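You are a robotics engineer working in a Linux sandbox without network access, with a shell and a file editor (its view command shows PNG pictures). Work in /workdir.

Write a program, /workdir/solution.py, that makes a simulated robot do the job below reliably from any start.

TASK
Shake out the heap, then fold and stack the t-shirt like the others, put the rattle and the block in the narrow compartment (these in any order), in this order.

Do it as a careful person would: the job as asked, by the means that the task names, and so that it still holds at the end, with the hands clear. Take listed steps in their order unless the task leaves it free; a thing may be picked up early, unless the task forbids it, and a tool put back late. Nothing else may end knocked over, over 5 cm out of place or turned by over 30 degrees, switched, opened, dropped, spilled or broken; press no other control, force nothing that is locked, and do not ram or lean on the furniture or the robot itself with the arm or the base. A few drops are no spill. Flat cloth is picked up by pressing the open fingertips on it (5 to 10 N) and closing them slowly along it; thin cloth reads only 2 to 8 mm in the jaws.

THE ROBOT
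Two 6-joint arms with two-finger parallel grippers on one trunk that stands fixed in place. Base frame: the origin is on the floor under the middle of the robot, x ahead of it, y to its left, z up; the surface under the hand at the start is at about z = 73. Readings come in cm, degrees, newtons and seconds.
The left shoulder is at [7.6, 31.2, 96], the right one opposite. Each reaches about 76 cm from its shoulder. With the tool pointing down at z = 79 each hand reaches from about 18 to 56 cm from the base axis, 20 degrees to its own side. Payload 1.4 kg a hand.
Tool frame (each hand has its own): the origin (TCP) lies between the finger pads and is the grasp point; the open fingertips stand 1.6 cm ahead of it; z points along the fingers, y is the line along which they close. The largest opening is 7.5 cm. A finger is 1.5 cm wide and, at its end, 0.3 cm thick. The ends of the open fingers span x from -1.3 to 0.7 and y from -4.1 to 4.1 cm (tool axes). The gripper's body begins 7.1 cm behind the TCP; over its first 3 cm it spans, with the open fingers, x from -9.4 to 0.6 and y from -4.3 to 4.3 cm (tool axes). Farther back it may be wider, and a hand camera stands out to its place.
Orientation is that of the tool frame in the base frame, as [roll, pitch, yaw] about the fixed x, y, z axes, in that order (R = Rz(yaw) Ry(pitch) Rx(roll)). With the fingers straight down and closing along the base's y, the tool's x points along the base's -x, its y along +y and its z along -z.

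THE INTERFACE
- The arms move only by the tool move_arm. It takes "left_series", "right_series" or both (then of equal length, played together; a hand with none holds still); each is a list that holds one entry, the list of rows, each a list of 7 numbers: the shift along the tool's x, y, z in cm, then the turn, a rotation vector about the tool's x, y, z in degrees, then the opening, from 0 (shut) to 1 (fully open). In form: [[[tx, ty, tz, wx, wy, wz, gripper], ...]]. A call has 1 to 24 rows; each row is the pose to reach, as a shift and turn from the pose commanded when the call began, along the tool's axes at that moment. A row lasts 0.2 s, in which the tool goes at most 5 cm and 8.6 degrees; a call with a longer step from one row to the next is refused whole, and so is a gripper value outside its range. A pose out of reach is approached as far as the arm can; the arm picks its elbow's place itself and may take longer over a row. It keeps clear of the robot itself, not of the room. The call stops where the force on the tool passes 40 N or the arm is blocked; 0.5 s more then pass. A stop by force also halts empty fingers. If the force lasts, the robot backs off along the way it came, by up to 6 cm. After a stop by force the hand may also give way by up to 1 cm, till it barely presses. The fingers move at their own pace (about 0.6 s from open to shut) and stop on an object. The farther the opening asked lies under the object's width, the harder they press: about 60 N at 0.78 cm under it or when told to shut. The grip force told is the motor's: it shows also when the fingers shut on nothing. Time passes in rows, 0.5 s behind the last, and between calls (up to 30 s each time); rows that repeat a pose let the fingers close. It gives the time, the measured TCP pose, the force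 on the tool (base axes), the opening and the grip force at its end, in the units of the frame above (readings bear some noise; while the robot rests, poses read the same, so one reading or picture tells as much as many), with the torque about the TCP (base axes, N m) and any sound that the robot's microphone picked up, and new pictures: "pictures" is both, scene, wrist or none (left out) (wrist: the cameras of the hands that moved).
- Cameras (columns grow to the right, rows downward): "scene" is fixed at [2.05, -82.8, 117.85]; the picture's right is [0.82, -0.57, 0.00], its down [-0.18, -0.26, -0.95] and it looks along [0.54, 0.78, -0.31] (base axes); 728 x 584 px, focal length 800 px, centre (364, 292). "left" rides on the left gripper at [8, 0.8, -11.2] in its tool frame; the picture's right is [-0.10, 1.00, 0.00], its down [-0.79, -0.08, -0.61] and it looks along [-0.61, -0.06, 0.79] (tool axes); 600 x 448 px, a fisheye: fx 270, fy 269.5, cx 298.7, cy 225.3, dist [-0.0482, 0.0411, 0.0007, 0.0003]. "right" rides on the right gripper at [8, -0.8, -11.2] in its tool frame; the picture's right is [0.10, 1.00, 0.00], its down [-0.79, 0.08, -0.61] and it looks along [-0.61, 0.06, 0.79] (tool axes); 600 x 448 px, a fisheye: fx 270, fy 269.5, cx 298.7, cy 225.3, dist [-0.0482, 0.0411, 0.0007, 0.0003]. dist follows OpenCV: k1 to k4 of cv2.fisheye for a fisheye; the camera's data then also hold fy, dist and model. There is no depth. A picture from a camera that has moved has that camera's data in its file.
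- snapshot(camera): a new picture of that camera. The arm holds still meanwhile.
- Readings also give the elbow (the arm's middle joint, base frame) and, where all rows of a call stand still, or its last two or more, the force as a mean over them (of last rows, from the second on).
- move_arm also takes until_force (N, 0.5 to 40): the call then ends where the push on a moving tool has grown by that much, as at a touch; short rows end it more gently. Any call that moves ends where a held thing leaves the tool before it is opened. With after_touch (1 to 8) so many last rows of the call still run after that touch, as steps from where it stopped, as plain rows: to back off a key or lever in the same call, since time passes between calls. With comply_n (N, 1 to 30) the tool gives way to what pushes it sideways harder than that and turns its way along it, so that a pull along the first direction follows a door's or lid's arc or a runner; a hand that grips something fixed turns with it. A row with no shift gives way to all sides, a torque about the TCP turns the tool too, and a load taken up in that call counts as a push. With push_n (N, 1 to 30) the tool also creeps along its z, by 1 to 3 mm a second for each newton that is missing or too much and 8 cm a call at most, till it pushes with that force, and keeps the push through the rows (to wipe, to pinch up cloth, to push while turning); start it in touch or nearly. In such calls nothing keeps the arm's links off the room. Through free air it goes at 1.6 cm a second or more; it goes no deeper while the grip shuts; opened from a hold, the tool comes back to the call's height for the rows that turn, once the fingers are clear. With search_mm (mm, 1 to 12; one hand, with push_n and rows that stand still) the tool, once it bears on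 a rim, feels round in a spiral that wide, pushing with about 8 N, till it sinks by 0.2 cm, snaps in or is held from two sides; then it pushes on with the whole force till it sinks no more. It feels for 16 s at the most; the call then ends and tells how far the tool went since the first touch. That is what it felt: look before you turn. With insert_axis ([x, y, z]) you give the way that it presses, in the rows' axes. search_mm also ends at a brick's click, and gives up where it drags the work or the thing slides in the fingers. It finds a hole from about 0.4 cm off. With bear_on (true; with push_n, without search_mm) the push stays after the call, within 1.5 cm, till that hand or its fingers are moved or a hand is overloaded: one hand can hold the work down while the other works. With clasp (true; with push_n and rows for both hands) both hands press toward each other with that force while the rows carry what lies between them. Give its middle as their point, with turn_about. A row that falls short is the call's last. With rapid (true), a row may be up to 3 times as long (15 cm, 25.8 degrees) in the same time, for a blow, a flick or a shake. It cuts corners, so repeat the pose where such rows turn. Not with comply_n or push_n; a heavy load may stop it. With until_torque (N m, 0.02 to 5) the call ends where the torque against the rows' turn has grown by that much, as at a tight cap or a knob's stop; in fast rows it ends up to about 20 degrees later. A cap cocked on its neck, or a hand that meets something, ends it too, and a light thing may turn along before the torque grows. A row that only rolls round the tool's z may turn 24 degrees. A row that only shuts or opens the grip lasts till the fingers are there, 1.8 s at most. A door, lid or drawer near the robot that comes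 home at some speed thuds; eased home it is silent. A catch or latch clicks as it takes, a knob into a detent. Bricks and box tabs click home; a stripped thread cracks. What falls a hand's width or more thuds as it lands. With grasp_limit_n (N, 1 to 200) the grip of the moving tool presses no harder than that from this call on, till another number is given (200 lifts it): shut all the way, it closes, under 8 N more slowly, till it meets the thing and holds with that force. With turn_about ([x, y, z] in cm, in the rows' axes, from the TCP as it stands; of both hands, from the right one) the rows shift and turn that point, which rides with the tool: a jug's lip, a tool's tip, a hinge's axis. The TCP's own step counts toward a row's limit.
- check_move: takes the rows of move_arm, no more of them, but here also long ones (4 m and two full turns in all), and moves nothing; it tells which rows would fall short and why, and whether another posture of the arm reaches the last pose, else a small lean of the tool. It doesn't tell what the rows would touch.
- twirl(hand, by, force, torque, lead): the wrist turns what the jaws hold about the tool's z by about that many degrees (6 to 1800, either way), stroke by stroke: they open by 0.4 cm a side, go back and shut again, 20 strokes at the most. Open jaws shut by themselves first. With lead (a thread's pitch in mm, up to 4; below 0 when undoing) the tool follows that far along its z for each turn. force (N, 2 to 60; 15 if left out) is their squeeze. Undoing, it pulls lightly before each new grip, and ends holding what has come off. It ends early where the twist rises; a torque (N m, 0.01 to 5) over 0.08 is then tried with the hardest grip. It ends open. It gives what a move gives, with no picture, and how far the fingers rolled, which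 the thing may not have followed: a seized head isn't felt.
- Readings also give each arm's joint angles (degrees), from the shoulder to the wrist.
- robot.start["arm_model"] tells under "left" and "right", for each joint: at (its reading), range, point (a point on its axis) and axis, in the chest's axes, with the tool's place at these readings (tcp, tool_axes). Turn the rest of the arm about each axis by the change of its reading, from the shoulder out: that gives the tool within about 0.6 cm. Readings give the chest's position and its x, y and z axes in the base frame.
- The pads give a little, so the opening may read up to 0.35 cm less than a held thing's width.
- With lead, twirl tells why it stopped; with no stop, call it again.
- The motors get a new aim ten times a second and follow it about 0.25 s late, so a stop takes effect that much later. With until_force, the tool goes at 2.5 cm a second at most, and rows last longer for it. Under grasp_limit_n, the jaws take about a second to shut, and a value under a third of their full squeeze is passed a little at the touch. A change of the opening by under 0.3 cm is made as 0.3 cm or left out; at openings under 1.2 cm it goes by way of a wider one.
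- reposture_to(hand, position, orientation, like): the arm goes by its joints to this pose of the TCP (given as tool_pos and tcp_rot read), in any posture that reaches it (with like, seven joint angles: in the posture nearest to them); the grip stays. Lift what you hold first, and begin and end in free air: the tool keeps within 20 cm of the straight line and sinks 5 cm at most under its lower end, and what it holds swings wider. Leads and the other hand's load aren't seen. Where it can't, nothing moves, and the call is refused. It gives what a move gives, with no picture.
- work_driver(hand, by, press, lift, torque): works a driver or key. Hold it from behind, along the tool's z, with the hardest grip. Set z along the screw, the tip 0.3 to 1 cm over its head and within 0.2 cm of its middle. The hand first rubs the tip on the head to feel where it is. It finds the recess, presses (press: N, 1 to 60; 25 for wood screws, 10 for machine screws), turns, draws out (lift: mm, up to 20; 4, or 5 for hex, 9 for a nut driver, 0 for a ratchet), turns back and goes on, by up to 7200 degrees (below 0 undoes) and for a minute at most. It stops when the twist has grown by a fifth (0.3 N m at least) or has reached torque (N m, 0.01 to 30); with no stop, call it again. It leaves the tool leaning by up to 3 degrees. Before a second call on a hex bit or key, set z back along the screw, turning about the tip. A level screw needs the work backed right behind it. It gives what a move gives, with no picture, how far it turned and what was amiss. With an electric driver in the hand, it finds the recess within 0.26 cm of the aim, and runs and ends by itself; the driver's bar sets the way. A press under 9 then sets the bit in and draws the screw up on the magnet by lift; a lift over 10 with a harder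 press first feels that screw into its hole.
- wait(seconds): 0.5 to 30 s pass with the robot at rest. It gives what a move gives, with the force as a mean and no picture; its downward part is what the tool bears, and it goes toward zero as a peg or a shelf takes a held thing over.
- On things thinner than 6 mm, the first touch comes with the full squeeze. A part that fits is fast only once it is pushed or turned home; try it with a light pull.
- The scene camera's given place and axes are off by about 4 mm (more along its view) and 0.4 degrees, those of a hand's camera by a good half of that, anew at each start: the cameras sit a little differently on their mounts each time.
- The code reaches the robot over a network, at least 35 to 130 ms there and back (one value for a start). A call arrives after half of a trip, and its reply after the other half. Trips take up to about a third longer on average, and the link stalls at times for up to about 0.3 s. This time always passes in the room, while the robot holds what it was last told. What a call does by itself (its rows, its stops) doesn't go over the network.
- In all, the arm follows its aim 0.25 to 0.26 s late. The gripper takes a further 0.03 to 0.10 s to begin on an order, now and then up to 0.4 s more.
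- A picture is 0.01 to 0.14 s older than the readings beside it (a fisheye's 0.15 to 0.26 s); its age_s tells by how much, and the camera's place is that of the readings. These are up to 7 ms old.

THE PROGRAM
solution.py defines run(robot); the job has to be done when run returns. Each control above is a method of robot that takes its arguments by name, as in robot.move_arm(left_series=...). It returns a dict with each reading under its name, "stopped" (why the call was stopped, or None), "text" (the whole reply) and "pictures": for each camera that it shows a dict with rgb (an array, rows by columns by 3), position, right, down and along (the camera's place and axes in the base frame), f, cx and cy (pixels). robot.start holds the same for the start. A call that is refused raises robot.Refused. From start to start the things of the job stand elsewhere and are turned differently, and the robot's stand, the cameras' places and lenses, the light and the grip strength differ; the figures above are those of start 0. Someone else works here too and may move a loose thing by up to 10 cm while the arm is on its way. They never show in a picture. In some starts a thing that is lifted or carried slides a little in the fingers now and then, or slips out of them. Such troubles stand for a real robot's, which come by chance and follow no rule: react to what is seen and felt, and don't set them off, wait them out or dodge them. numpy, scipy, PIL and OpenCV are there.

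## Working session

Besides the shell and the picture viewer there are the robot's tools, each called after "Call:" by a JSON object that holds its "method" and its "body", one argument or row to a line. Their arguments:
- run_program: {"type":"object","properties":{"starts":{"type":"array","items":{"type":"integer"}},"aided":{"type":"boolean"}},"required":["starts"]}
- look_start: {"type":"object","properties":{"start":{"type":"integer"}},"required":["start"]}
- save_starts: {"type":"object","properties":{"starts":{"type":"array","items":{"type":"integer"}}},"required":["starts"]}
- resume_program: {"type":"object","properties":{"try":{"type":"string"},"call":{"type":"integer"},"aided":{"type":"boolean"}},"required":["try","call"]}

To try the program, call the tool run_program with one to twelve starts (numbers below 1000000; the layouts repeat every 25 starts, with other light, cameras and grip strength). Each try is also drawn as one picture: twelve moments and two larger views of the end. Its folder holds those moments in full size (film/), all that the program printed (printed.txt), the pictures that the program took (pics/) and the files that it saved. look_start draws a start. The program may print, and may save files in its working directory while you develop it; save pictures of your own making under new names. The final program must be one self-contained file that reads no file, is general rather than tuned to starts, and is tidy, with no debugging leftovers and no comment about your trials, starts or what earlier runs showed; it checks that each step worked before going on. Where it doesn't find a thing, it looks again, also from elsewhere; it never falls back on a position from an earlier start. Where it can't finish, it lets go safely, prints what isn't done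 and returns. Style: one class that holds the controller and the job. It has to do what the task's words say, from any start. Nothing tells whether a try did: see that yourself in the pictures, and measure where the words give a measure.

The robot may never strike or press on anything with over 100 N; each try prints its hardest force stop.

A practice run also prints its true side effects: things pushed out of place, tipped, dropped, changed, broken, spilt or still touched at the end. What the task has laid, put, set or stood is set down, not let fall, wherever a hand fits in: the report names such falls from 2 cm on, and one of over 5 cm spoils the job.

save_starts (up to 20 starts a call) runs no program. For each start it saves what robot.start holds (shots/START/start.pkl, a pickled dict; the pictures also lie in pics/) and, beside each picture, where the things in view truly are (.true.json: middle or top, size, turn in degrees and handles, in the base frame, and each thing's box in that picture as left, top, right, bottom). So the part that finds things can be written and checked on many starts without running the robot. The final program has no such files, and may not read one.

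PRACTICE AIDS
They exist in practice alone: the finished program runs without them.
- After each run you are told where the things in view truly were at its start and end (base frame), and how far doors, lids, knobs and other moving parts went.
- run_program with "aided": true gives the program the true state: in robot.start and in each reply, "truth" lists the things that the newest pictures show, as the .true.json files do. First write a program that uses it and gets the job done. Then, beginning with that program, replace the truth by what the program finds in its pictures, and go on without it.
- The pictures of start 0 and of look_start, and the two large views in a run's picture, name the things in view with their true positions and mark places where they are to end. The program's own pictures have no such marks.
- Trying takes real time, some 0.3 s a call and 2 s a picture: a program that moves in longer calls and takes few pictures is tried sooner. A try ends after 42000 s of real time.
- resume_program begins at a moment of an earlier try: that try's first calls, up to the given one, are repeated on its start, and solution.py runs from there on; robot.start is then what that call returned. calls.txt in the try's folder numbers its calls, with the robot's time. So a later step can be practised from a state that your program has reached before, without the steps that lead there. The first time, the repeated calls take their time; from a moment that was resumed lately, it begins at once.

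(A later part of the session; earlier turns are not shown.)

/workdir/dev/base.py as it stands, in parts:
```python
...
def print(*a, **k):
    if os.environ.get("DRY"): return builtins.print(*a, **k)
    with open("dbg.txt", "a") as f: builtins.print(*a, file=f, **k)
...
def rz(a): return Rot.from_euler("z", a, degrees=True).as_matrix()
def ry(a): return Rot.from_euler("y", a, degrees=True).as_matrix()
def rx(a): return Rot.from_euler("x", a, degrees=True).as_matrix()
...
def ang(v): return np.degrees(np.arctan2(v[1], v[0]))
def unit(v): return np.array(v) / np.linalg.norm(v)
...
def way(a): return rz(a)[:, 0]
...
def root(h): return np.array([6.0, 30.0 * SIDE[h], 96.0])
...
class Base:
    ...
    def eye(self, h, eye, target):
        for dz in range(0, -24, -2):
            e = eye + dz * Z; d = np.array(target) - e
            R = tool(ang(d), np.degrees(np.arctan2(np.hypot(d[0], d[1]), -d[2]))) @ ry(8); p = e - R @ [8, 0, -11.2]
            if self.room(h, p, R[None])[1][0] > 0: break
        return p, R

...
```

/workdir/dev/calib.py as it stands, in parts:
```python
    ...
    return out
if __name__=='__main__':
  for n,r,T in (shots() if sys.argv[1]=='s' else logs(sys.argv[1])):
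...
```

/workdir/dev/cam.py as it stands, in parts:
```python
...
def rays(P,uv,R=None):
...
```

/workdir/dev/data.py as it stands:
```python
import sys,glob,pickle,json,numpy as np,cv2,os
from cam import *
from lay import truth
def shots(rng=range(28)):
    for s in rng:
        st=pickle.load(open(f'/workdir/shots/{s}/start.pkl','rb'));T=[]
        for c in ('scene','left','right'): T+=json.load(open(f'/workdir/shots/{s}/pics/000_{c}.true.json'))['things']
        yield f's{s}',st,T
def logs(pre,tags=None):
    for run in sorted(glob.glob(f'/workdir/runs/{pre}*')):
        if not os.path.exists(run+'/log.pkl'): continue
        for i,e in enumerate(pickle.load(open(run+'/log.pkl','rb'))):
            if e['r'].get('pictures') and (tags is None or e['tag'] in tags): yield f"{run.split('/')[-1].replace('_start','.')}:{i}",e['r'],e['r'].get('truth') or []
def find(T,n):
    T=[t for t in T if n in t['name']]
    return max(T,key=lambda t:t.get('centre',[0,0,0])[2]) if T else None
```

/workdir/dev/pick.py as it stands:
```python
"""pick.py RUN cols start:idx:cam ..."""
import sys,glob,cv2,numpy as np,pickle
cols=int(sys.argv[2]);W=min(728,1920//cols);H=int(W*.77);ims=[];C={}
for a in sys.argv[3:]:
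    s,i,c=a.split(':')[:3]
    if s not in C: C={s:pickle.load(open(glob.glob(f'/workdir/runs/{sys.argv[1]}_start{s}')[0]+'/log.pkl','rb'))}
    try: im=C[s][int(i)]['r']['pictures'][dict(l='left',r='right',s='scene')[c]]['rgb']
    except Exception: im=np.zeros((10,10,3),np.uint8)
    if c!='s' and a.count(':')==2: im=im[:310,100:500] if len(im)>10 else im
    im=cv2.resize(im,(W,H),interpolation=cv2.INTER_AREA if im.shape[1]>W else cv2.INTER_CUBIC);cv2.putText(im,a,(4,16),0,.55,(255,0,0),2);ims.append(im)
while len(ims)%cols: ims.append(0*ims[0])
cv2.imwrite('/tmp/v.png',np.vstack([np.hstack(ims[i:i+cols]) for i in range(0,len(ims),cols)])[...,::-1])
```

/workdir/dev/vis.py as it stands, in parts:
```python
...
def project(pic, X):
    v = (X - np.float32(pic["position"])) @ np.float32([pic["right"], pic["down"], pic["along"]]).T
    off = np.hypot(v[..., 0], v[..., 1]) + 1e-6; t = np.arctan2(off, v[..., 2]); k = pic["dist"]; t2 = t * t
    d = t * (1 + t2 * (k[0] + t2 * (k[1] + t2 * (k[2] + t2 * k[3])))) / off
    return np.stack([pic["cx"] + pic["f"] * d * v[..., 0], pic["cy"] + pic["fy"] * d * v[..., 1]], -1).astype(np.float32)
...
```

Call:
{"method": "run_program", "body": {
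  "starts": [0,1,3,4,6,8,9,10,16,19,24,25],
  "aided": true
}}

```text
start 0: the program ran to its end; ended at 38 s after 15 calls; force stops 0; side effects: none; picture: runs/019_start0/film.png
truly, at the start (base frame, cm): green baby t-shirt middle [44.4, 3.1, 75.3], its own corners (two of the hem, then the upper outer ends) [[35.4, 2.1, 73.2], [41.7, -4.5, 74.5], [49.0, -6.2, 74.1], [41.9, 13.6, 73.1]], the middle of its top edge [54.7, -1.3, 74.5], 24% lying open; rattle middle [42.5, 17.4, 74.6], turned -37.0 degrees; narrow compartment top [62.3, -28.6, 73.6], turned -84.0 degrees; block middle [57.9, 27.3, 74.9], turned 166.0 degrees; folded baby t-shirt middle [44.7, -30.8, 76.6], turned -83.0 degrees; folded baby t-shirt middle [45.2, -29.9, 74.6], turned -86.0 degrees; wooden gift tray middle [49.5, -29.9, 74.3], turned -84.0 degrees
truly, at the end (base frame, cm): green baby t-shirt middle [44.4, 3.1, 75.3], its own corners (two of the hem, then the upper outer ends) [[35.4, 2.1, 73.2], [41.7, -4.5, 74.5], [49.0, -6.2, 74.1], [41.9, 13.6, 73.1]], the middle of its top edge [54.7, -1.3, 74.5], 24% lying open; rattle middle [42.5, 17.4, 74.6], turned -37.0 degrees; narrow compartment top [62.3, -28.6, 73.6], turned -84.0 degrees; block middle [57.9, 27.3, 74.9], turned 166.0 degrees; folded baby t-shirt middle [44.7, -30.8, 76.6], turned -83.0 degrees; folded baby t-shirt middle [45.2, -29.9, 74.6], turned -86.0 degrees; wooden gift tray middle [49.5, -29.9, 74.3], turned -84.0 degrees
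truly, parts that move: light switch rocker turns from -7 (shut) to 7 (open) degrees: -7 at the start, -7 to -7 on the way, -7 at the end

start 1: the program ran to its end; ended at 38 s after 15 calls; force stops 0; side effects: none; picture: runs/019_start1/film.png
truly, at the start (base frame, cm): green baby t-shirt middle [53.4, -0.4, 75.3], its own corners (two of the hem, then the upper outer ends) [[45.0, -3.9, 73.2], [52.9, -8.5, 74.5], [60.4, -8.2, 74.1], [48.2, 9.0, 73.1]], the middle of its top edge [64.5, -1.9, 74.5], 24% lying open; rattle middle [51.9, 24.1, 74.6], turned 118.0 degrees; narrow compartment top [67.8, -37.7, 73.6], turned -106.0 degrees; block middle [43.0, 34.8, 74.9], turned -144.0 degrees; folded baby t-shirt middle [50.7, -33.2, 76.6], turned -105.0 degrees; folded baby t-shirt middle [51.0, -32.8, 74.6], turned -108.0 degrees; wooden gift tray middle [55.4, -34.1, 74.3], turned -106.0 degrees
truly, at the end (base frame, cm): green baby t-shirt middle [53.4, -0.4, 75.3], its own corners (two of the hem, then the upper outer ends) [[45.0, -3.9, 73.2], [52.9, -8.5, 74.5], [60.4, -8.2, 74.1], [48.2, 9.0, 73.1]], the middle of its top edge [64.5, -1.9, 74.5], 24% lying open; rattle middle [51.9, 24.1, 74.6], turned 118.0 degrees; narrow compartment top [67.8, -37.7, 73.6], turned -106.0 degrees; block middle [43.0, 34.8, 74.9], turned -144.0 degrees; folded baby t-shirt middle [50.7, -33.2, 76.6], turned -105.0 degrees; folded baby t-shirt middle [51.0, -32.8, 74.6], turned -108.0 degrees; wooden gift tray middle [55.4, -34.1, 74.3], turned -106.0 degrees

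start 3: the program ran to its end; ended at 46 s after 15 calls; force stops 0; side effects: none; picture: runs/019_start3/film.png
truly, at the start (base frame, cm): green baby t-shirt middle [30.7, -10.5, 75.3], its own corners (two of the hem, then the upper outer ends) [[21.6, -10.7, 73.2], [27.3, -17.8, 74.5], [34.4, -20.2, 74.1], [29.3, 0.1, 73.1]], the middle of its top edge [40.6, -15.9, 74.5], 24% lying open; rattle middle [40.9, 24.5, 74.6], turned 109.0 degrees; narrow compartment top [55.1, -43.7, 73.6], turned -85.0 degrees; block middle [29.3, 21.2, 74.9], turned 170.0 degrees; folded baby t-shirt middle [37.4, -45.6, 76.6], turned -84.0 degrees; folded baby t-shirt middle [37.9, -44.8, 74.6], turned -86.0 degrees; wooden gift tray middle [42.2, -44.8, 74.3], turned -85.0 degrees; light switch rocker middle [68.6, 32.0, 114.3], turned to -7.0 degrees (shut -7.0, open 7.0)
truly, at the end (base frame, cm): green baby t-shirt middle [30.7, -10.5, 75.3], its own corners (two of the hem, then the upper outer ends) [[21.6, -10.7, 73.2], [27.3, -17.8, 74.5], [34.4, -20.2, 74.1], [29.3, 0.1, 73.1]], the middle of its top edge [40.6, -15.9, 74.5], 24% lying open; rattle middle [40.9, 24.5, 74.6], turned 109.0 degrees; narrow compartment top [55.1, -43.7, 73.6], turned -85.0 degrees; block middle [29.3, 21.2, 74.9], turned 170.0 degrees; folded baby t-shirt middle [37.4, -45.6, 76.6], turned -84.0 degrees; folded baby t-shirt middle [37.9, -44.8, 74.6], turned -86.0 degrees; wooden gift tray middle [42.2, -44.8, 74.3], turned -85.0 degrees; light switch rocker middle [68.6, 32.0, 114.3], turned to -7.0 degrees (shut -7.0, open 7.0)
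truly, parts that move: light switch rocker turns from -7 (shut) to 7 (open) degrees: -7 at the start, -7 to -7 on the way, -7 at the end; door lever turns from 0 (shut) to 40 (open) degrees: -0 at the start, -0 to -0 on the way, -0 at the end

start 4: the program ran to its end; ended at 41 s after 15 calls; force stops 0; side effects: none; picture: runs/019_start4/film.png
truly, at the start (base frame, cm): green baby t-shirt middle [35.3, -29.7, 75.3], its own corners (two of the hem, then the upper outer ends) [[26.6, -27.1, 73.2], [29.8, -35.7, 74.5], [35.8, -40.1, 74.1], [37.2, -19.2, 73.1]], the middle of its top edge [43.0, -38.0, 74.5], 24% lying open; rattle middle [70.5, -25.7, 74.6], turned -153.0 degrees; narrow compartment top [28.4, -63.4, 73.6], turned -127.0 degrees; block middle [71.0, 4.5, 74.9], turned -92.0 degrees; folded baby t-shirt middle [14.0, -53.0, 76.6], turned -126.0 degrees; folded baby t-shirt middle [15.0, -52.7, 74.6], turned -128.0 degrees; wooden gift tray middle [18.1, -55.6, 74.3], turned -127.0 degrees
truly, at the end (base frame, cm): green baby t-shirt middle [35.3, -29.7, 75.3], its own corners (two of the hem, then the upper outer ends) [[26.6, -27.1, 73.2], [29.8, -35.7, 74.5], [35.8, -40.1, 74.1], [37.2, -19.2, 73.1]], the middle of its top edge [43.0, -38.0, 74.5], 24% lying open; rattle middle [70.5, -25.7, 74.6], turned -153.0 degrees; narrow compartment top [28.4, -63.4, 73.6], turned -127.0 degrees; block middle [71.0, 4.5, 74.9], turned -92.0 degrees; folded baby t-shirt middle [14.0, -53.0, 76.6], turned -126.0 degrees; folded baby t-shirt middle [15.0, -52.7, 74.6], turned -128.0 degrees; wooden gift tray middle [18.1, -55.6, 74.3], turned -127.0 degrees

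start 6: the program ran to its end; ended at 41 s after 15 calls; force stops 0; side effects: none; picture: runs/019_start6/film.png
truly, at the start (base frame, cm): green baby t-shirt middle [41.0, -31.5, 75.3], its own corners (two of the hem, then the upper outer ends) [[33.8, -25.9, 73.2], [33.7, -35.0, 74.5], [37.7, -41.3, 74.1], [46.6, -22.3, 73.1]], the middle of its top edge [45.2, -41.9, 74.5], 24% lying open; rattle middle [58.0, 2.8, 74.6], turned -12.0 degrees; narrow compartment top [24.0, -61.8, 73.6], turned -144.0 degrees; block middle [43.2, -11.3, 74.9], turned -13.0 degrees; folded baby t-shirt middle [13.3, -47.6, 76.6], turned -143.0 degrees; folded baby t-shirt middle [13.9, -47.7, 74.6], turned -145.0 degrees; wooden gift tray middle [16.5, -51.3, 74.3], turned -144.0 degrees
truly, at the end (base frame, cm): green baby t-shirt middle [41.0, -31.5, 75.3], its own corners (two of the hem, then the upper outer ends) [[33.8, -25.9, 73.2], [33.7, -35.0, 74.5], [37.7, -41.3, 74.1], [46.6, -22.3, 73.1]], the middle of its top edge [45.2, -41.9, 74.5], 24% lying open; rattle middle [58.0, 2.8, 74.6], turned -12.0 degrees; narrow compartment top [24.0, -61.8, 73.6], turned -144.0 degrees; block middle [43.2, -11.3, 74.9], turned -13.0 degrees; folded baby t-shirt middle [13.3, -47.6, 76.6], turned -143.0 degrees; folded baby t-shirt middle [13.9, -47.7, 74.6], turned -145.0 degrees; wooden gift tray middle [16.5, -51.3, 74.3], turned -144.0 degrees

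start 8: the program ran to its end; ended at 37 s after 15 calls; force stops 0; side effects: none; picture: runs/019_start8/film.png
truly, at the start (base frame, cm): green baby t-shirt middle [33.4, -42.1, 75.3], its own corners (two of the hem, then the upper outer ends) [[24.5, -40.2, 73.2], [28.4, -48.4, 74.5], [34.8, -52.4, 74.1], [34.4, -31.4, 73.1]], the middle of its top edge [41.8, -49.6, 74.5], 24% lying open; rattle middle [57.6, -0.3, 74.6], turned 117.0 degrees; narrow compartment top [23.4, -70.6, 73.6], turned -144.0 degrees; block middle [55.5, -15.6, 74.9], turned 109.0 degrees; folded baby t-shirt middle [12.6, -56.5, 76.6], turned -143.0 degrees; folded baby t-shirt middle [13.2, -56.6, 74.6], turned -145.0 degrees; wooden gift tray middle [15.8, -60.2, 74.3], turned -144.0 degrees
truly, at the end (base frame, cm): green baby t-shirt middle [33.4, -42.1, 75.3], its own corners (two of the hem, then the upper outer ends) [[24.5, -40.2, 73.2], [28.4, -48.4, 74.5], [34.8, -52.4, 74.1], [34.4, -31.4, 73.1]], the middle of its top edge [41.8, -49.6, 74.5], 24% lying open; rattle middle [57.6, -0.3, 74.6], turned 117.0 degrees; narrow compartment top [23.4, -70.6, 73.6], turned -144.0 degrees; block middle [55.5, -15.6, 74.9], turned 109.0 degrees; folded baby t-shirt middle [12.6, -56.5, 76.6], turned -143.0 degrees; folded baby t-shirt middle [13.2, -56.6, 74.6], turned -145.0 degrees; wooden gift tray middle [15.8, -60.2, 74.3], turned -144.0 degrees

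start 9: the program ran to its end; ended at 45 s after 15 calls; force stops 0; side effects: none; picture: runs/019_start9/film.png
truly, at the start (base frame, cm): green baby t-shirt middle [49.6, -5.7, 75.3], its own corners (two of the hem, then the upper outer ends) [[43.4, 1.0, 73.2], [41.9, -8.0, 74.5], [44.8, -14.9, 74.1], [56.6, 2.4, 73.1]], the middle of its top edge [52.1, -16.7, 74.5], 24% lying open; rattle middle [67.6, 14.9, 74.6], turned -97.0 degrees; narrow compartment top [30.0, -47.1, 73.6], turned -138.0 degrees; block middle [51.2, 21.8, 74.9], turned 148.0 degrees; folded baby t-shirt middle [18.0, -34.1, 76.6], turned -137.0 degrees; folded baby t-shirt middle [18.7, -34.1, 74.6], turned -140.0 degrees; wooden gift tray middle [21.5, -37.5, 74.3], turned -138.0 degrees
truly, at the end (base frame, cm): green baby t-shirt middle [49.6, -5.7, 75.3], its own corners (two of the hem, then the upper outer ends) [[43.4, 1.0, 73.2], [41.9, -8.0, 74.5], [44.8, -14.9, 74.1], [56.6, 2.4, 73.1]], the middle of its top edge [52.1, -16.7, 74.5], 24% lying open; rattle middle [67.6, 14.9, 74.6], turned -97.0 degrees; narrow compartment top [30.0, -47.1, 73.6], turned -138.0 degrees; block middle [51.2, 21.8, 74.9], turned 148.0 degrees; folded baby t-shirt middle [18.0, -34.1, 76.6], turned -137.0 degrees; folded baby t-shirt middle [18.7, -34.1, 74.6], turned -140.0 degrees; wooden gift tray middle [21.5, -37.5, 74.3], turned -138.0 degrees

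start 10: the program ran to its end; ended at 36 s after 15 calls; force stops 0; side effects: none; picture: runs/019_start10/film.png
truly, at the start (base frame, cm): green baby t-shirt middle [42.3, -37.8, 75.3], its own corners (two of the hem, then the upper outer ends) [[34.8, -32.6, 73.2], [35.3, -41.8, 74.5], [39.6, -47.9, 74.1], [47.4, -28.3, 73.1]], the middle of its top edge [47.1, -48.0, 74.5], 24% lying open; rattle middle [62.8, -11.0, 74.6], turned -171.0 degrees; narrow compartment top [31.6, -71.7, 73.6], turned -131.0 degrees; block middle [44.6, -7.8, 74.9], turned 160.0 degrees; folded baby t-shirt middle [18.0, -60.4, 76.6], turned -130.0 degrees; folded baby t-shirt middle [18.9, -60.3, 74.6], turned -132.0 degrees; wooden gift tray middle [21.9, -63.3, 74.3], turned -131.0 degrees
truly, at the end (base frame, cm): green baby t-shirt middle [42.3, -37.8, 75.3], its own corners (two of the hem, then the upper outer ends) [[34.8, -32.6, 73.2], [35.3, -41.8, 74.5], [39.6, -47.9, 74.1], [47.4, -28.3, 73.1]], the middle of its top edge [47.1, -48.0, 74.5], 24% lying open; rattle middle [62.8, -11.0, 74.6], turned -171.0 degrees; narrow compartment top [31.6, -71.7, 73.6], turned -131.0 degrees; block middle [44.6, -7.8, 74.9], turned 160.0 degrees; wooden gift tray middle [21.9, -63.3, 74.3], turned -131.0 degrees; folded baby t-shirt middle [18.0, -60.4, 76.6], turned -130.0 degrees; folded baby t-shirt middle [18.9, -60.3, 74.6], turned -132.0 degrees

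start 16: the program ran to its end; ended at 46 s after 15 calls; force stops 0; side effects: none; picture: runs/019_start16/film.png
truly, at the start (base frame, cm): green baby t-shirt middle [44.7, -28.9, 75.3], its own corners (two of the hem, then the upper outer ends) [[36.1, -31.8, 73.2], [43.7, -36.9, 74.5], [51.2, -37.1, 74.1], [40.2, -19.2, 73.1]], the middle of its top edge [55.8, -31.1, 74.5], 24% lying open; rattle middle [40.7, -4.9, 74.6], turned -47.0 degrees; narrow compartment top [64.3, -59.4, 73.6], turned -83.0 degrees; block middle [51.2, 15.9, 74.9], turned -176.0 degrees
truly, at the end (base frame, cm): green baby t-shirt middle [44.7, -28.9, 75.3], its own corners (two of the hem, then the upper outer ends) [[36.1, -31.8, 73.2], [43.7, -36.9, 74.5], [51.2, -37.1, 74.1], [40.2, -19.2, 73.1]], the middle of its top edge [55.8, -31.1, 74.5], 24% lying open; rattle middle [40.7, -4.9, 74.6], turned -47.0 degrees; narrow compartment top [64.3, -59.4, 73.6], turned -83.0 degrees; block middle [51.2, 15.9, 74.9], turned -176.0 degrees; light switch rocker middle [78.6, 12.0, 114.3], turned to -7.0 degrees (shut -7.0, open 7.0)
truly, parts that move: light switch rocker turns from -7 (shut) to 7 (open) degrees: -7 at the start, -7 to -7 on the way, -7 at the end

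start 19: the program ran to its end; ended at 39 s after 15 calls; force stops 0; side effects: none; picture: runs/019_start19/film.png
truly, at the start (base frame, cm): green baby t-shirt middle [36.6, -39.6, 75.3], its own corners (two of the hem, then the upper outer ends) [[29.1, -34.4, 73.2], [29.6, -43.5, 74.5], [33.9, -49.6, 74.1], [41.6, -30.1, 73.1]], the middle of its top edge [41.4, -49.7, 74.5], 24% lying open; rattle middle [66.1, -15.3, 74.6], turned -34.0 degrees; narrow compartment top [21.3, -74.3, 73.6], turned -120.0 degrees; block middle [41.0, -12.0, 74.9], turned -97.0 degrees; folded baby t-shirt middle [5.8, -65.7, 76.6], turned -119.0 degrees; folded baby t-shirt middle [6.7, -65.2, 74.6], turned -121.0 degrees; wooden gift tray middle [10.2, -67.8, 74.3], turned -120.0 degrees
truly, at the end (base frame, cm): green baby t-shirt middle [36.6, -39.6, 75.3], its own corners (two of the hem, then the upper outer ends) [[29.1, -34.4, 73.2], [29.6, -43.5, 74.5], [33.9, -49.6, 74.1], [41.6, -30.1, 73.1]], the middle of its top edge [41.4, -49.7, 74.5], 24% lying open; rattle middle [66.1, -15.3, 74.6], turned -34.0 degrees; narrow compartment top [21.3, -74.3, 73.6], turned -120.0 degrees; block middle [41.0, -12.0, 74.9], turned -97.0 degrees; folded baby t-shirt middle [5.8, -65.7, 76.6], turned -119.0 degrees; folded baby t-shirt middle [6.7, -65.2, 74.6], turned -121.0 degrees; wooden gift tray middle [10.2, -67.8, 74.3], turned -120.0 degrees

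start 24: the program ran to its end; ended at 44 s after 15 calls; force stops 0; side effects: none; picture: runs/019_start24/film.png
truly, at the start (base frame, cm): green baby t-shirt middle [36.6, 13.3, 75.3], its own corners (two of the hem, then the upper outer ends) [[27.5, 12.5, 73.2], [33.7, 5.8, 74.5], [40.9, 3.9, 74.1], [34.4, 23.9, 73.1]], the middle of its top edge [46.8, 8.6, 74.5], 24% lying open; rattle middle [57.3, 55.4, 74.6], turned 93.0 degrees; narrow compartment top [53.1, -25.8, 73.6], turned -110.0 degrees; block middle [26.6, 52.6, 74.9], turned 27.0 degrees; folded baby t-shirt middle [36.3, -20.0, 76.6], turned -109.0 degrees; folded baby t-shirt middle [36.6, -19.7, 74.6], turned -112.0 degrees; wooden gift tray middle [41.0, -21.3, 74.3], turned -110.0 degrees
truly, at the end (base frame, cm): green baby t-shirt middle [36.6, 13.3, 75.3], its own corners (two of the hem, then the upper outer ends) [[27.5, 12.5, 73.2], [33.7, 5.8, 74.5], [40.9, 3.9, 74.1], [34.4, 23.9, 73.1]], the middle of its top edge [46.8, 8.6, 74.5], 24% lying open; rattle middle [57.3, 55.4, 74.6], turned 93.0 degrees; narrow compartment top [53.1, -25.8, 73.6], turned -110.0 degrees; block middle [26.6, 52.6, 74.9], turned 27.0 degrees; folded baby t-shirt middle [36.3, -20.0, 76.6], turned -109.0 degrees; folded baby t-shirt middle [36.6, -19.7, 74.6], turned -112.0 degrees; wooden gift tray middle [41.0, -21.3, 74.3], turned -110.0 degrees; light switch rocker middle [68.6, 62.0, 114.3], turned to -7.0 degrees (shut -7.0, open 7.0)
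truly, parts that move: light switch rocker turns from -7 (shut) to 7 (open) degrees: -7 at the start, -7 to -7 on the way, -7 at the end

start 25: the program ran to its end; ended at 37 s after 15 calls; force stops 0; side effects: none; picture: runs/019_start25/film.png
truly, at the start (base frame, cm): green baby t-shirt middle [44.4, 3.1, 75.3], its own corners (two of the hem, then the upper outer ends) [[35.4, 2.1, 73.2], [41.7, -4.5, 74.5], [49.0, -6.2, 74.1], [41.9, 13.6, 73.1]], the middle of its top edge [54.7, -1.3, 74.5], 24% lying open; rattle middle [42.5, 17.4, 74.6], turned -37.0 degrees; narrow compartment top [62.3, -28.6, 73.6], turned -84.0 degrees; block middle [57.9, 27.3, 74.9], turned 166.0 degrees; folded baby t-shirt middle [44.7, -30.8, 76.6], turned -83.0 degrees; folded baby t-shirt middle [45.2, -29.9, 74.6], turned -86.0 degrees; wooden gift tray middle [49.5, -29.9, 74.3], turned -84.0 degrees
truly, at the end (base frame, cm): green baby t-shirt middle [44.4, 3.1, 75.3], its own corners (two of the hem, then the upper outer ends) [[35.4, 2.1, 73.2], [41.7, -4.5, 74.5], [49.0, -6.2, 74.1], [41.9, 13.6, 73.1]], the middle of its top edge [54.7, -1.3, 74.5], 24% lying open; rattle middle [42.5, 17.4, 74.6], turned -37.0 degrees; narrow compartment top [62.3, -28.6, 73.6], turned -84.0 degrees; block middle [57.9, 27.3, 74.9], turned 166.0 degrees; folded baby t-shirt middle [44.7, -30.8, 76.6], turned -83.0 degrees; folded baby t-shirt middle [45.2, -29.9, 74.6], turned -86.0 degrees; wooden gift tray middle [49.5, -29.9, 74.3], turned -84.0 degrees
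truly, parts that move: light switch rocker turns from -7 (shut) to 7 (open) degrees: -7 at the start, -7 to -7 on the way, -7 at the end
```

```bash
cd /workdir/dev; grep -h "!!\|stop [^N]" ../runs/019*/dbg.txt | head; python pick.py 019 6 $(for s in 0 9 19; do echo $s:1:l:f $s:3:l:f $s:1:r:f $s:2:r:f $s:3:r:f $s:2:s; done) 6:1:s 8:1:s 4:1:s 16:1:s 24:1:s 10:1:s
```

```text
(no output)
```

View /tmp/v.png

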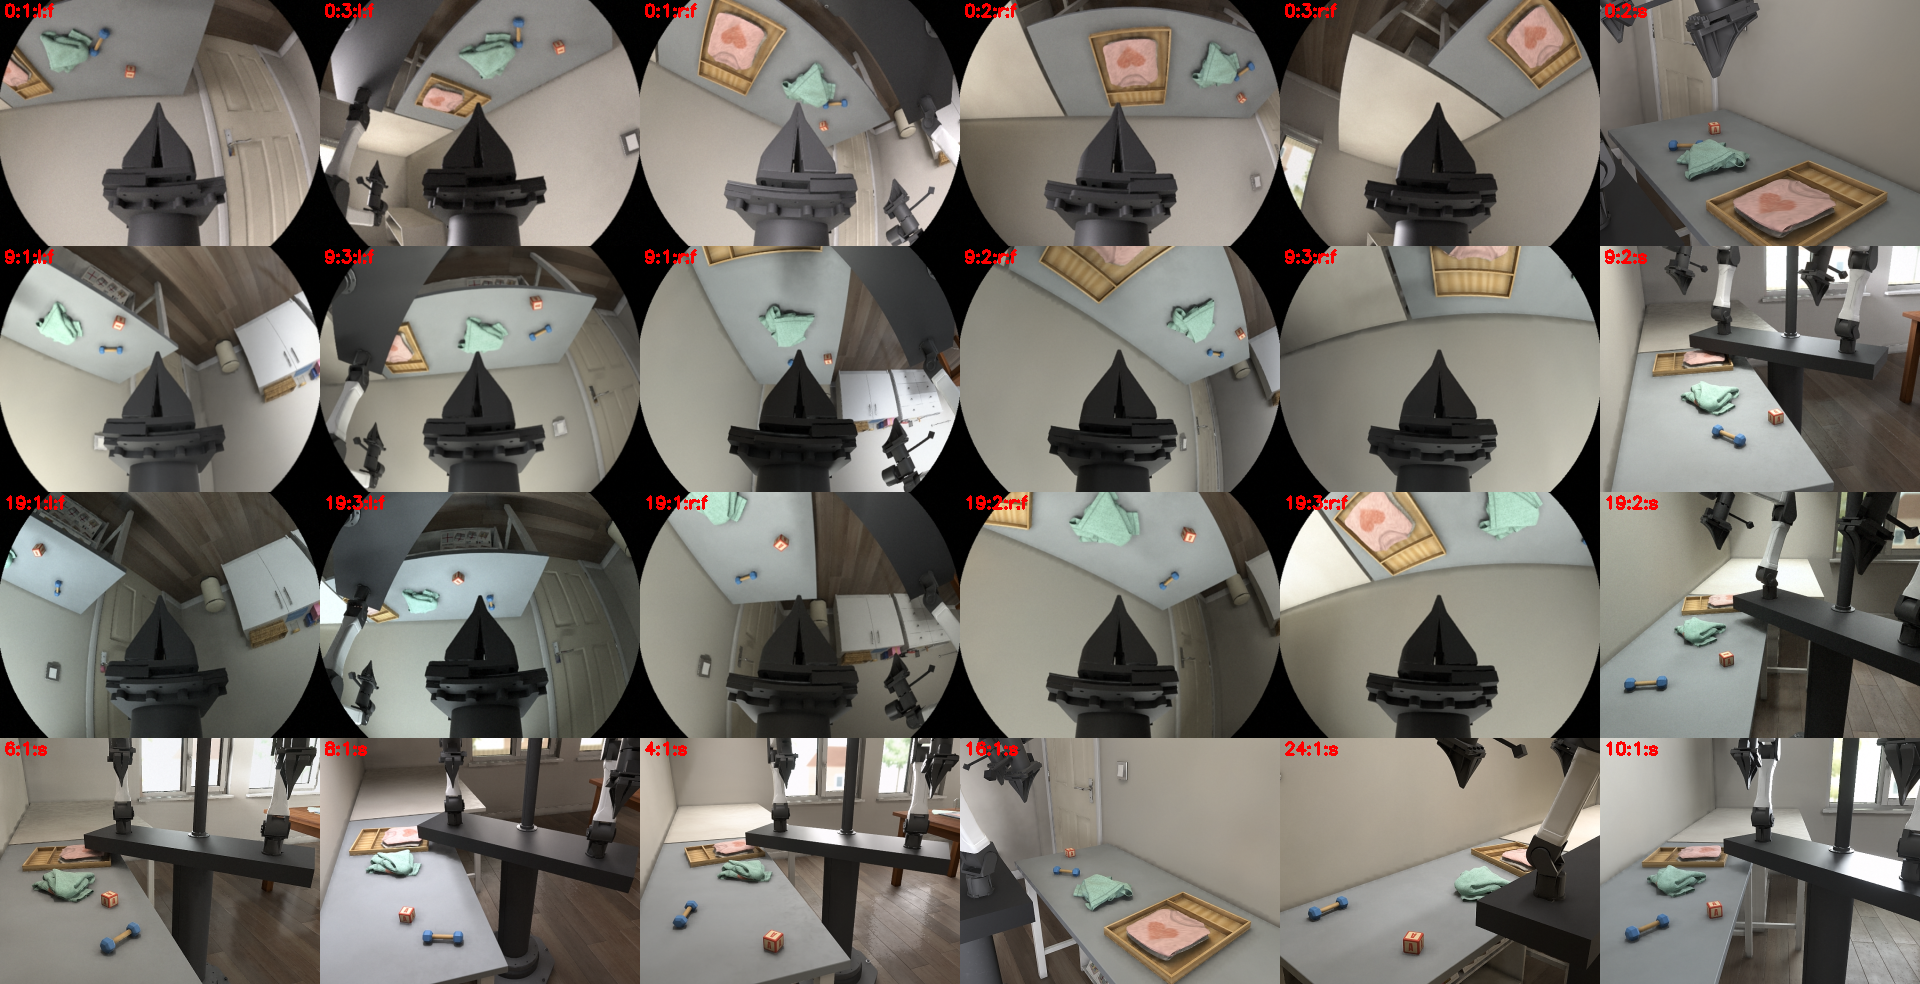

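```bash
cd /workdir/dev; cat > cal2.py <<'E'
from data import *
from base import way, rz, flat, ang
def free(p,m): 
    x,y=abs(p[0]-299),p[1]-225
    return min(y+222,288-np.hypot(x,y),min(-35+1.5*x,65)-y)>m
def marks(P,T):
    L=np.log(cv2.GaussianBlur(P['rgb'].astype(np.float32),(0,0),.8)+5);u=L[...,0]-L[...,1];v=L[...,2]-L[...,1]
    s=find(T,'green');c=np.array(s['centre']);ring=project(P,np.array([c+15*way(a)-[0,0,2.3] for a in range(0,360,4)]+[np.array(find(T,k)['centre'])+7*way(a)-[0,0,2] for a in range(0,360,8) for k in('block','rattle')]))
    ring=np.array([p for p in ring if free(p,2)]).astype(int)
    if len(ring)<20: return []
    u=u-np.median(u[ring[:,1],ring[:,0]]);v=v-np.median(v[ring[:,1],ring[:,0]]);out=[]
    def blob(name,mask,X,size,close=5,hull=True):
        p=project(P,X);d=np.linalg.norm(X-np.array(P['position']));A=(270*size/d)**2
        n,lab,st,c=cv2.connectedComponentsWithStats(cv2.morphologyEx(mask.astype(np.uint8),cv2.MORPH_CLOSE,np.ones((close,close))))
        k=[i for i in range(1,n) if .3*A<st[i,4]<2.2*A and np.linalg.norm(c[i]-p)<35]
        if not k: return
        i=min(k,key=lambda i:np.linalg.norm(c[i]-p));C=max(cv2.findContours((lab==i).astype(np.uint8),cv2.RETR_EXTERNAL,cv2.CHAIN_APPROX_NONE)[0],key=len)
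        if not all(free(q,3) for q in C[::3,0]): return
        if hull: C=cv2.convexHull(C)
        r=rays(P,C[:,0]);Y=P['position']+r*((X[2]-P['position'][2])/r[:,2:]);M=cv2.moments(Y[:,:2].astype(np.float32))
        out.append((name,X,rays(P,project(P,np.array([M['m10']/M['m00'],M['m01']/M['m00'],X[2]])))))
    blob('block',u>.3,np.array(find(T,'block')['centre']),4.2,7)
    t=find(T,'rattle');n0=len(out)
    for k in (1,-1): blob('r',(v-u>.45),np.array(t['centre'])+k*4.1*way(t['yaw']),3.3,3)
    if len(out)-n0==2 and np.linalg.norm(out[-1][2]-out[-2][2])>.01:
        a,b=out.pop(),out.pop();r=sum(x[2]*np.linalg.norm(x[1]-P['position']) for x in (a,b));out.append(('rattle',(a[1]+b[1])/2,r/np.linalg.norm(r)))
    else: del out[n0:]
    t=find(T,'folded')
    if t: blob('heart',u>.36,np.array(t['centre'])+[0,0,.9]-2.3*way(t['yaw']+90),5.5)
    blob('heap',(-.62*u-.38*v>.07)&(u<-.02)&(v<.1),c-[0,0,1],15,hull=False)
    return out
D=[]
for run in sorted(glob.glob('/workdir/runs/019*')):
    L=pickle.load(open(run+'/log.pkl','rb'));T=sum((e['r'].get('truth') or [] for e in L),[]);s=find(T,'green')
    fr=dict(heap=ang(np.array(s['neck'])-s['centre'])+23,heart=find(T,'folded')['yaw']+90,block=0,rattle=0)
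    for i,e in enumerate(L):
        for h in ('left','right'):
            r=e['r'];P=r['pictures'][h]
            for name,X,ray in marks(P,T): D.append(dict(s=int(run.split('start')[1]),i=i,h=h,name=name,X=X,ray=ray,eye=np.array(P['position']),p=np.array(r[h+'_tool_pos']),rot=r[h+'_tcp_rot'],q=np.array(r[h+'_joint angles'])[[0,1,3,4,5,6]],qb=np.array(L[max(i-1,0)]['r'][h+'_joint angles'])[[0,1,3,4,5,6]],a=fr[name]))
pickle.dump(D,open('cal.pkl','wb'));import collections;print(collections.Counter(d['name'] for d in D))
E
python cal2.py
cat > cal3.py <<'E'
from base import *
from builtins import print
import sys
D=[d for d in pickle.load(open('cal.pkl','rb')) if d['i']>0]
def chain(h,q):
    P=[root(h)];A=[Z];R=rz(q[0]);p=root(h)+R@[2.,0,0];P+=[p];A+=[R[:,1]]
    R=R@ry(q[1]);p=p+R@[0,0,26.4];P+=[p];A+=[R[:,1]]
    R=R@ry(q[2]-90);p=p+R@[24.5,0,6.];P+=[p];A+=[R[:,1]]
    R=R@ry(q[3]-90);p=p+R@[0,0,-7.4];P+=[p,p];A+=[R[:,0],(R@rx(q[4]))[:,2]]
    return np.array(P),np.array(A)
keys=sorted({(d['s'],d['h']) for d in D})
for d in D:
    P,A=chain(d['h'],d['q']);v=d['X']-d['eye'];dist=np.linalg.norm(v);v/=dist;R=Rot.from_euler('xyz',d['rot'],degrees=True).as_matrix()
    e1=unit(np.cross(v,Z));E=np.array([e1,np.cross(e1,v)]);d['y']=np.degrees(E@(v-d['ray']))
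    rot=lambda A,P:E@np.cross(A,d['X']-P).T/dist
    d['J']=rot(A,P);d['T']=rot(R.T,d['p']);d['W']=rot(rz(d['q'][0]).T,d['p']);d['JT']=rot(A,d['p']);d['t']=np.degrees(E@R/dist);d['w']=np.degrees(E/dist)
    L=np.zeros((2,6));k=dict(heap=0,heart=3).get(d['name'])
    if k is not None: L[:,k:k+3]=-np.degrees(E@rz(d['a'])/dist)
    d['L']=L;d['dist']=dist
    C=np.array([(P[1]+P[2])/2,(P[2]+P[3])/2,P[4],(P[4]+d['p'])/2]);m=np.array([1.3,1.,.8,.8])
    tq=np.array([sum(m[k]*np.cross(C[k]-P[j],-Z)@A[j] for k in range(min(max(j-1,0),3),4)) for j in range(6)])*.0981
    d['G']=(d['J']*tq)[:,1:5];d['B']=d['J']*np.sign(d['q']-d['qb']);d['S']=(d['J']*np.tanh(tq*10))[:,1:5];d['K']=d['J']*np.radians(d['q']-[0,30,90,45,0,0])
def fit(shared,own,show=False):
    S=np.array([np.hstack([d[k] for k in shared]) for d in D]);O=np.array([np.hstack([d[k] for k in own]+[np.zeros((2,0))]) for d in D]);n=O.shape[2];ns=S.shape[2]
    M=np.zeros((len(D),2,ns+n*len(keys)));M[...,:ns]=S
    for i,d in enumerate(D): k=ns+n*keys.index((d['s'],d['h']));M[i,:,k:k+n]=O[i]
    y=np.array([d['y'] for d in D]);w=np.ones(len(D))
    for _ in range(6):
        A=(M*w[:,None,None]).reshape(-1,M.shape[2]);x=np.linalg.solve(A.T@A+.01*np.eye(A.shape[1]),A.T@(y*w[:,None]).ravel());r=np.linalg.norm(y-M@x,axis=1);w=1/np.sqrt(1+(r/.6)**2)
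    print(shared,own,'res deg med %.2f p90 %.2f'%(np.median(r),np.percentile(r,90)),'shared',x[:ns].round(2),'own sd',x[ns:].reshape(len(keys),-1).std(0).round(2),'mean',x[ns:].reshape(len(keys),-1).mean(0).round(2))
    if show:
        for k,v in zip(keys,x[ns:].reshape(len(keys),-1)): print(k,v.round(1))
    return x,r
np.set_printoptions(precision=2)
if __name__=='__main__':
    for s,o in [('L',''),('L J G',''),('L','T'),('L','W'),('L','J'),('L','JT'),('L','T t'),('L G','J'),('L G B','J'),('L G S','J'),('L G','J T'),('L G','J K'),('L G K','J')]: fit(s.split(),o.split())
E
python cal3.py
```

```text
Counter({'block': 313, 'heap': 307, 'rattle': 244, 'heart': 73})
['L'] [] res deg med 2.11 p90 3.73 shared [-0.66  0.03  1.   -0.02 -0.27  0.3 ] own sd [] mean []
['L', 'J', 'G'] [] res deg med 1.74 p90 3.76 shared [-0.93  0.27  1.19 -0.67 -0.34  0.49  0.93  1.89 -6.94  2.74 -0.57  0.15  0.06  0.77  0.18  0.71] own sd [] mean []
['L'] ['T'] res deg med 0.91 p90 2.89 shared [-0.51 -0.04  0.77 -0.52 -0.3  -0.4 ] own sd [1.26 2.24 2.52] mean [-0.38  0.83 -0.51]
['L'] ['W'] res deg med 0.73 p90 2.21 shared [-0.62 -0.02  0.8  -1.06 -0.33 -0.41] own sd [1.79 2.91 1.86] mean [ 0.27  1.01 -0.13]
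['L'] ['J'] res deg med 0.68 p90 2.37 shared [-0.64 -0.04  0.66 -1.34 -0.56 -0.74] own sd [1.35 2.92 2.27 2.39 1.55 0.95] mean [ 0.09  0.14  0.01  0.5   0.05 -0.38]
['L'] ['JT'] res deg med 0.70 p90 2.12 shared [-0.6  -0.02  0.81 -1.08 -0.32 -0.4 ] own sd [2.59 0.99 0.99 0.99 1.96 1.7 ] mean [-0.03  0.23  0.23  0.23  0.23 -0.37]
['L'] ['T', 't'] res deg med 0.78 p90 2.59 shared [-0.63 -0.17  0.92 -0.47 -0.89 -0.8 ] own sd [1.62 1.9  2.48 0.98 0.97 0.92] mean [-0.53  0.05 -0.38  0.72 -0.24 -0.67]
['L', 'G'] ['J'] res deg med 0.68 p90 2.21 shared [-0.65 -0.04  0.65 -1.39 -0.57 -0.7   0.04 -0.05  0.32  0.72] own sd [1.44 2.77 2.22 2.38 1.6  1.03] mean [ 0.17 -0.09  0.26  0.53 -0.12 -0.38]
['L', 'G', 'B'] ['J'] res deg med 0.66 p90 2.23 shared [-0.66 -0.03  0.65 -1.39 -0.56 -0.7   0.04 -0.03  0.26  0.78 -0.04  0.03 -0.   -0.02 -0.03  0.08] own sd [1.46 2.76 2.18 2.31 1.62 1.07] mean [ 0.2  -0.09  0.19  0.52 -0.13 -0.43]
['L', 'G', 'S'] ['J'] res deg med 0.68 p90 2.20 shared [-0.64 -0.03  0.64 -1.37 -0.57 -0.71  0.04 -0.07  0.3   0.97 -0.21  0.47  0.02 -0.13] own sd [1.46 2.79 2.24 2.39 1.6  1.04] mean [ 0.2   0.03  0.02  0.43 -0.15 -0.4 ]
['L', 'G'] ['J', 'T'] res deg med 0.39 p90 1.36 shared [-0.59 -0.07  0.57 -1.15 -0.58 -0.75  0.04  0.06  0.25  0.53] own sd [0.96 1.57 1.73 2.24 1.54 1.32 1.16 1.49 2.49] mean [-0.48  0.15 -0.19  0.65  0.47  0.22  0.12 -0.3  -0.37]
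['L', 'G'] ['J', 'K'] res deg med 0.45 p90 1.49 shared [-0.73 -0.06  0.69 -1.33 -0.46 -0.73  0.09  0.04  0.5   0.76] own sd [1.56 2.13 2.09 2.56 1.41 1.22 2.17 1.71 0.99 1.31 0.46 0.74] mean [ 0.35 -0.51 -0.16  0.41  0.1  -0.47 -0.47  0.29  0.34  0.24 -0.11  0.15]
['L', 'G', 'K'] ['J'] res deg med 0.69 p90 2.18 shared [-0.64  0.02  0.67 -1.3  -0.44 -0.7   0.08 -0.08  0.27  0.93 -0.33 -0.45 -0.06 -0.13 -0.04  0.09] own sd [1.45 2.72 2.17 2.26 1.61 0.97] mean [ 0.27 -0.38  0.36  0.42 -0.1  -0.48]
```

```bash
cd /workdir/dev; cat > cal4.py <<'E'
from cal3 import *
for d in D:
    d['F']=d['W']@rz(d['q'][0]).T;d['KT']=d['JT']*np.radians(d['q']-[0,30,90,45,0,0])
for s,o in [('L','W T'),('L','F'),('L','F T'),('L','F W T'),('L G','W T t'),('L G','W T w'),('L G','W T J'),('L G','W T JT t w'),('L G','W T J K')]: fit(s.split(),o.split())
x,_=fit(['L'],['W','T'])
for key in [(0,'right'),(25,'right'),(24,'right'),(9,'left')]:
    for i in range(1,16):
        S=[d for d in D if (d['s'],d['h'])==key and d['i']==i]
        if len(S)<3: continue
        A=np.vstack([d['W'] for d in S]);y=np.hstack([d['y']-d['L']@x[:6] for d in S]);w=np.linalg.lstsq(A,y)[0];A2=np.vstack([d['T'] for d in S])
        print(key,i,len(S),S[0]['q'].round().astype(int),'W',w.round(1),'T',np.linalg.lstsq(A2,y)[0].round(1),'res',np.abs(y-A@w).max().round(1))
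E
python cal4.py | cut -c1-260
```

```text
['L'] ['W', 'T'] res deg med 0.46 p90 1.56 shared [-0.59 -0.04  0.79 -1.1  -0.39 -0.37] own sd [1.01 2.68 1.31 0.74 1.63 2.84] mean [ 0.19  1.15 -0.7  -0.21 -0.04 -0.82]
['L'] ['F'] res deg med 0.77 p90 2.09 shared [-0.64  0.03  0.56 -1.07 -0.21 -0.57] own sd [1.59 2.92 1.64] mean [0.22 1.35 0.17]
['L'] ['F', 'T'] res deg med 0.60 p90 2.06 shared [-0.65 -0.04  0.66 -1.09 -0.29 -0.44] own sd [1.47 2.78 1.1  0.72 0.67 2.06] mean [ 0.43  1.12 -0.48 -0.09 -0.15 -0.76]
['L'] ['F', 'W', 'T'] res deg med 0.36 p90 0.85 shared [-0.55 -0.02  0.78 -0.96 -0.42 -0.29] own sd [1.76 3.85 0.33 1.43 3.8  0.33 0.51 0.56 1.87] mean [ 0.48  0.39 -0.07 -0.2   0.84 -0.07  0.05 -0.09 -0.69]
['L', 'G'] ['W', 'T', 't'] res deg med 0.37 p90 1.30 shared [-0.63 -0.12  0.69 -0.99 -0.6  -0.87  0.03  0.08  0.25  0.45] own sd [1.1  2.48 1.26 0.84 1.62 2.63 0.55 0.46 0.84] mean [ 0.33  0.39 -0.51 -0.32 -0.46 -0.63  0.15 -0.14 -0.32]
['L', 'G'] ['W', 'T', 'w'] res deg med 0.37 p90 1.18 shared [-0.32  0.04  0.69 -0.37 -0.35 -0.9   0.04  0.12  0.33  0.74] own sd [1.11 2.72 0.73 0.57 1.32 2.5  1.02 0.68 1.06] mean [ 0.06  0.24  0.2  -0.2  -0.22 -0.29  0.3  -0.05 -0.05]
['L', 'G'] ['W', 'T', 'J'] res deg med 0.35 p90 1.17 shared [-0.58 -0.13  0.6  -1.1  -0.71 -0.85  0.03  0.06  0.27  0.61] own sd [0.98 2.29 2.   0.56 1.64 2.46 0.96 1.64 1.71 1.29 1.26 0.97] mean [ 0.38 -0.07 -0.11  0.09 -0.26 -0.56 -0.25  0.1  -0.13  0.49  0.
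['L', 'G'] ['W', 'T', 'JT', 't', 'w'] res deg med 0.29 p90 0.89 shared [-0.37 -0.05  0.65 -0.49 -0.55 -1.01  0.04  0.07  0.22  0.49] own sd [1.19 0.9  0.75 1.27 2.38 2.03 0.75 0.9  0.9  0.9  1.6  1.2  1.24 1.01 0.61 1.76 0.71 1.41] mean [ 0.09  0.06  0.1  -0.0
['L', 'G'] ['W', 'T', 'J', 'K'] res deg med 0.26 p90 0.71 shared [-0.66 -0.1   0.62 -1.23 -0.56 -0.71  0.07  0.11  0.39  0.57] own sd [0.81 2.09 1.26 0.71 0.81 2.32 0.71 1.47 1.93 1.46 0.91 0.7  1.68 1.29 0.7  0.76 0.4  0.65] mean [ 0.3  -0.37 -0.29 -0.05 -0.1
['L'] ['W', 'T'] res deg med 0.46 p90 1.56 shared [-0.59 -0.04  0.79 -1.1  -0.39 -0.37] own sd [1.01 2.68 1.31 0.74 1.63 2.84] mean [ 0.19  1.15 -0.7  -0.21 -0.04 -0.82]
(0, 'right') 1 4 [ 35 -18  91  82  90   0] W [-0.7  6.7  0.2] T [ 0.6  6.7 -0.5] res 0.3
(0, 'right') 2 3 [-10 -18  92  81  90   0] W [-0.3  6.2  1.2] T [-0.3  6.2 -1.1] res 0.5
(0, 'right') 4 3 [  0 -25 136  43  64   5] W [-0.7  6.2 -0.1] T [1.2 5.6 2.5] res 0.5
(0, 'right') 6 4 [ 14  -1 105  60  97  12] W [-0.7  6.7  0.1] T [ 2.   6.3 -1.1] res 0.4
(0, 'right') 11 3 [ 13  -7 131  30  68  30] W [-1.1  6.8 -0.5] T [4.2 4.9 2.5] res 0.8
(0, 'right') 13 3 [-29 -18  92  83  63 -66] W [-0.1  6.2  0.9] T [-5.5  2.1  2. ] res 0.5
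(0, 'right') 14 3 [ 16 -45 155  24  71  40] W [-0.8  7.6 -0.8] T [5.5 4.7 2.5] res 1.1
(25, 'right') 1 4 [ 36 -18  91  81  90   0] W [-1.1  7.  -0.4] T [ 1.3  7.  -0.2] res 0.4
(25, 'right') 2 3 [-10 -18  91  81  90  -1] W [-0.7  6.8  0.8] T [ 0.2  6.8 -1. ] res 0.3
(25, 'right') 4 3 [17 42 59 79 93 28] W [-1.   6.8  0. ] T [ 4.   5.6 -0.4] res 0.9
(25, 'right') 5 3 [-44  -4  88  72  69 -61] W [-0.8  6.4  0.3] T [-5.1  3.4  1.8] res 0.4
(25, 'right') 6 3 [-40 -14 101  82  55 -96] W [0.  5.4 0.1] T [-4.5 -0.5  3. ] res 0.4
(25, 'right') 9 3 [-17  -3  98  61  84 -31] W [-0.8  7.1  0.1] T [-3.1  6.4  0.4] res 0.2
(25, 'right') 10 3 [-12  11 117  54  58 -14] W [-0.2  4.   0.7] T [-0.7  3.7  1.6] res 0.4
(25, 'right') 11 3 [ 28 -34 148  15 100  10] W [ 0.1 10.1 -1.6] T [ 2.9  9.8 -0.6] res 1.0
(25, 'right') 12 3 [ -3 -24 133  23  77 -53] W [-2.5  7.  -0.2] T [-4.6  5.8 -0.2] res 0.4
(25, 'right') 13 3 [ 12 -31 132  44 104  -5] W [-0.8  8.3 -0.7] T [ 0.3  8.2 -1.8] res 0.5
(25, 'right') 14 3 [ -6 -27 100  73  71 -38] W [-1.1  6.3 -0. ] T [-3.1  5.4  1.6] res 0.2
(25, 'right') 15 3 [-27 -17  91  73  72 -58] W [-0.9  6.2  0.2] T [-4.8  3.8  1.3] res 0.3
(24, 'right') 1 3 [ 35 -17  92  81  90   0] W [-1.   2.3  0.1] T [ 0.8  2.3 -0.5] res 0.4
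(24, 'right') 6 3 [  -3   -4  128   51   50 -114] W [-1.3  5.4 -0.1] T [-4.3 -0.5  3.4] res 0.3
(24, 'right') 8 3 [  15   18   83   71   53 -108] W [-1.   2.3  0.4] T [-2.3  0.2  1. ] res 0.4
(24, 'right') 9 3 [-37 -25 132  57  52 -87] W [-2.2  4.3  0.1] T [-3.7  2.3  2.2] res 0.4
(24, 'right') 11 3 [ -4 -24 143  18  50 -72] W [-2.   4.6 -0.6] T [-3.3  3.   2.2] res 0.6
(24, 'right') 15 3 [  8 -23 102  50  68 -82] W [-1.2  2.6 -0.2] T [-2.5  1.3  0.2] res 0.2
(9, 'left') 1 3 [-10 -18  92  81  90   0] W [ 1.1  3.8 -2.2] T [-1.1  3.3  3. ] res 0.2
(9, 'left') 2 3 [ 15 -18  92  81  90   0] W [ 4.4  1.4 -1.8] T [-2.2  3.4  2.9] res 0.2
(9, 'left') 4 3 [ -5 -32 127  40  68 -34] W [ 3.1  3.3 -1. ] T [0.6 4.2 1.9] res 0.3
(9, 'left') 5 3 [16 10 92 53 65 -1] W [ 5.   1.  -0.7] T [-3.   4.1  0.5] res 0.2
(9, 'left') 6 3 [ 20 -22 130  30  68   2] W [ 5.8  0.6 -0.2] T [-3.   4.9  1.1] res 0.3
(9, 'left') 10 3 [  1  -3 109  60  43  -8] W [ 2.6  1.8 -1.2] T [-1.8  2.9 -0.2] res 0.3
(9, 'left') 11 3 [-25 -26 105  68  53 -41] W [ 0.3  2.9 -1.4] T [0.9 2.9 1. ] res 0.1
(9, 'left') 12 3 [ -8   1  99  59  57 -30] W [ 2.3  2.8 -1.4] T [-0.5  3.7  0.8] res 0.3
(9, 'left') 14 3 [-18   4 124  26  53 -63] W [ 2.2  2.7 -2.1] T [1.5 3.1 2.1] res 0.3
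```

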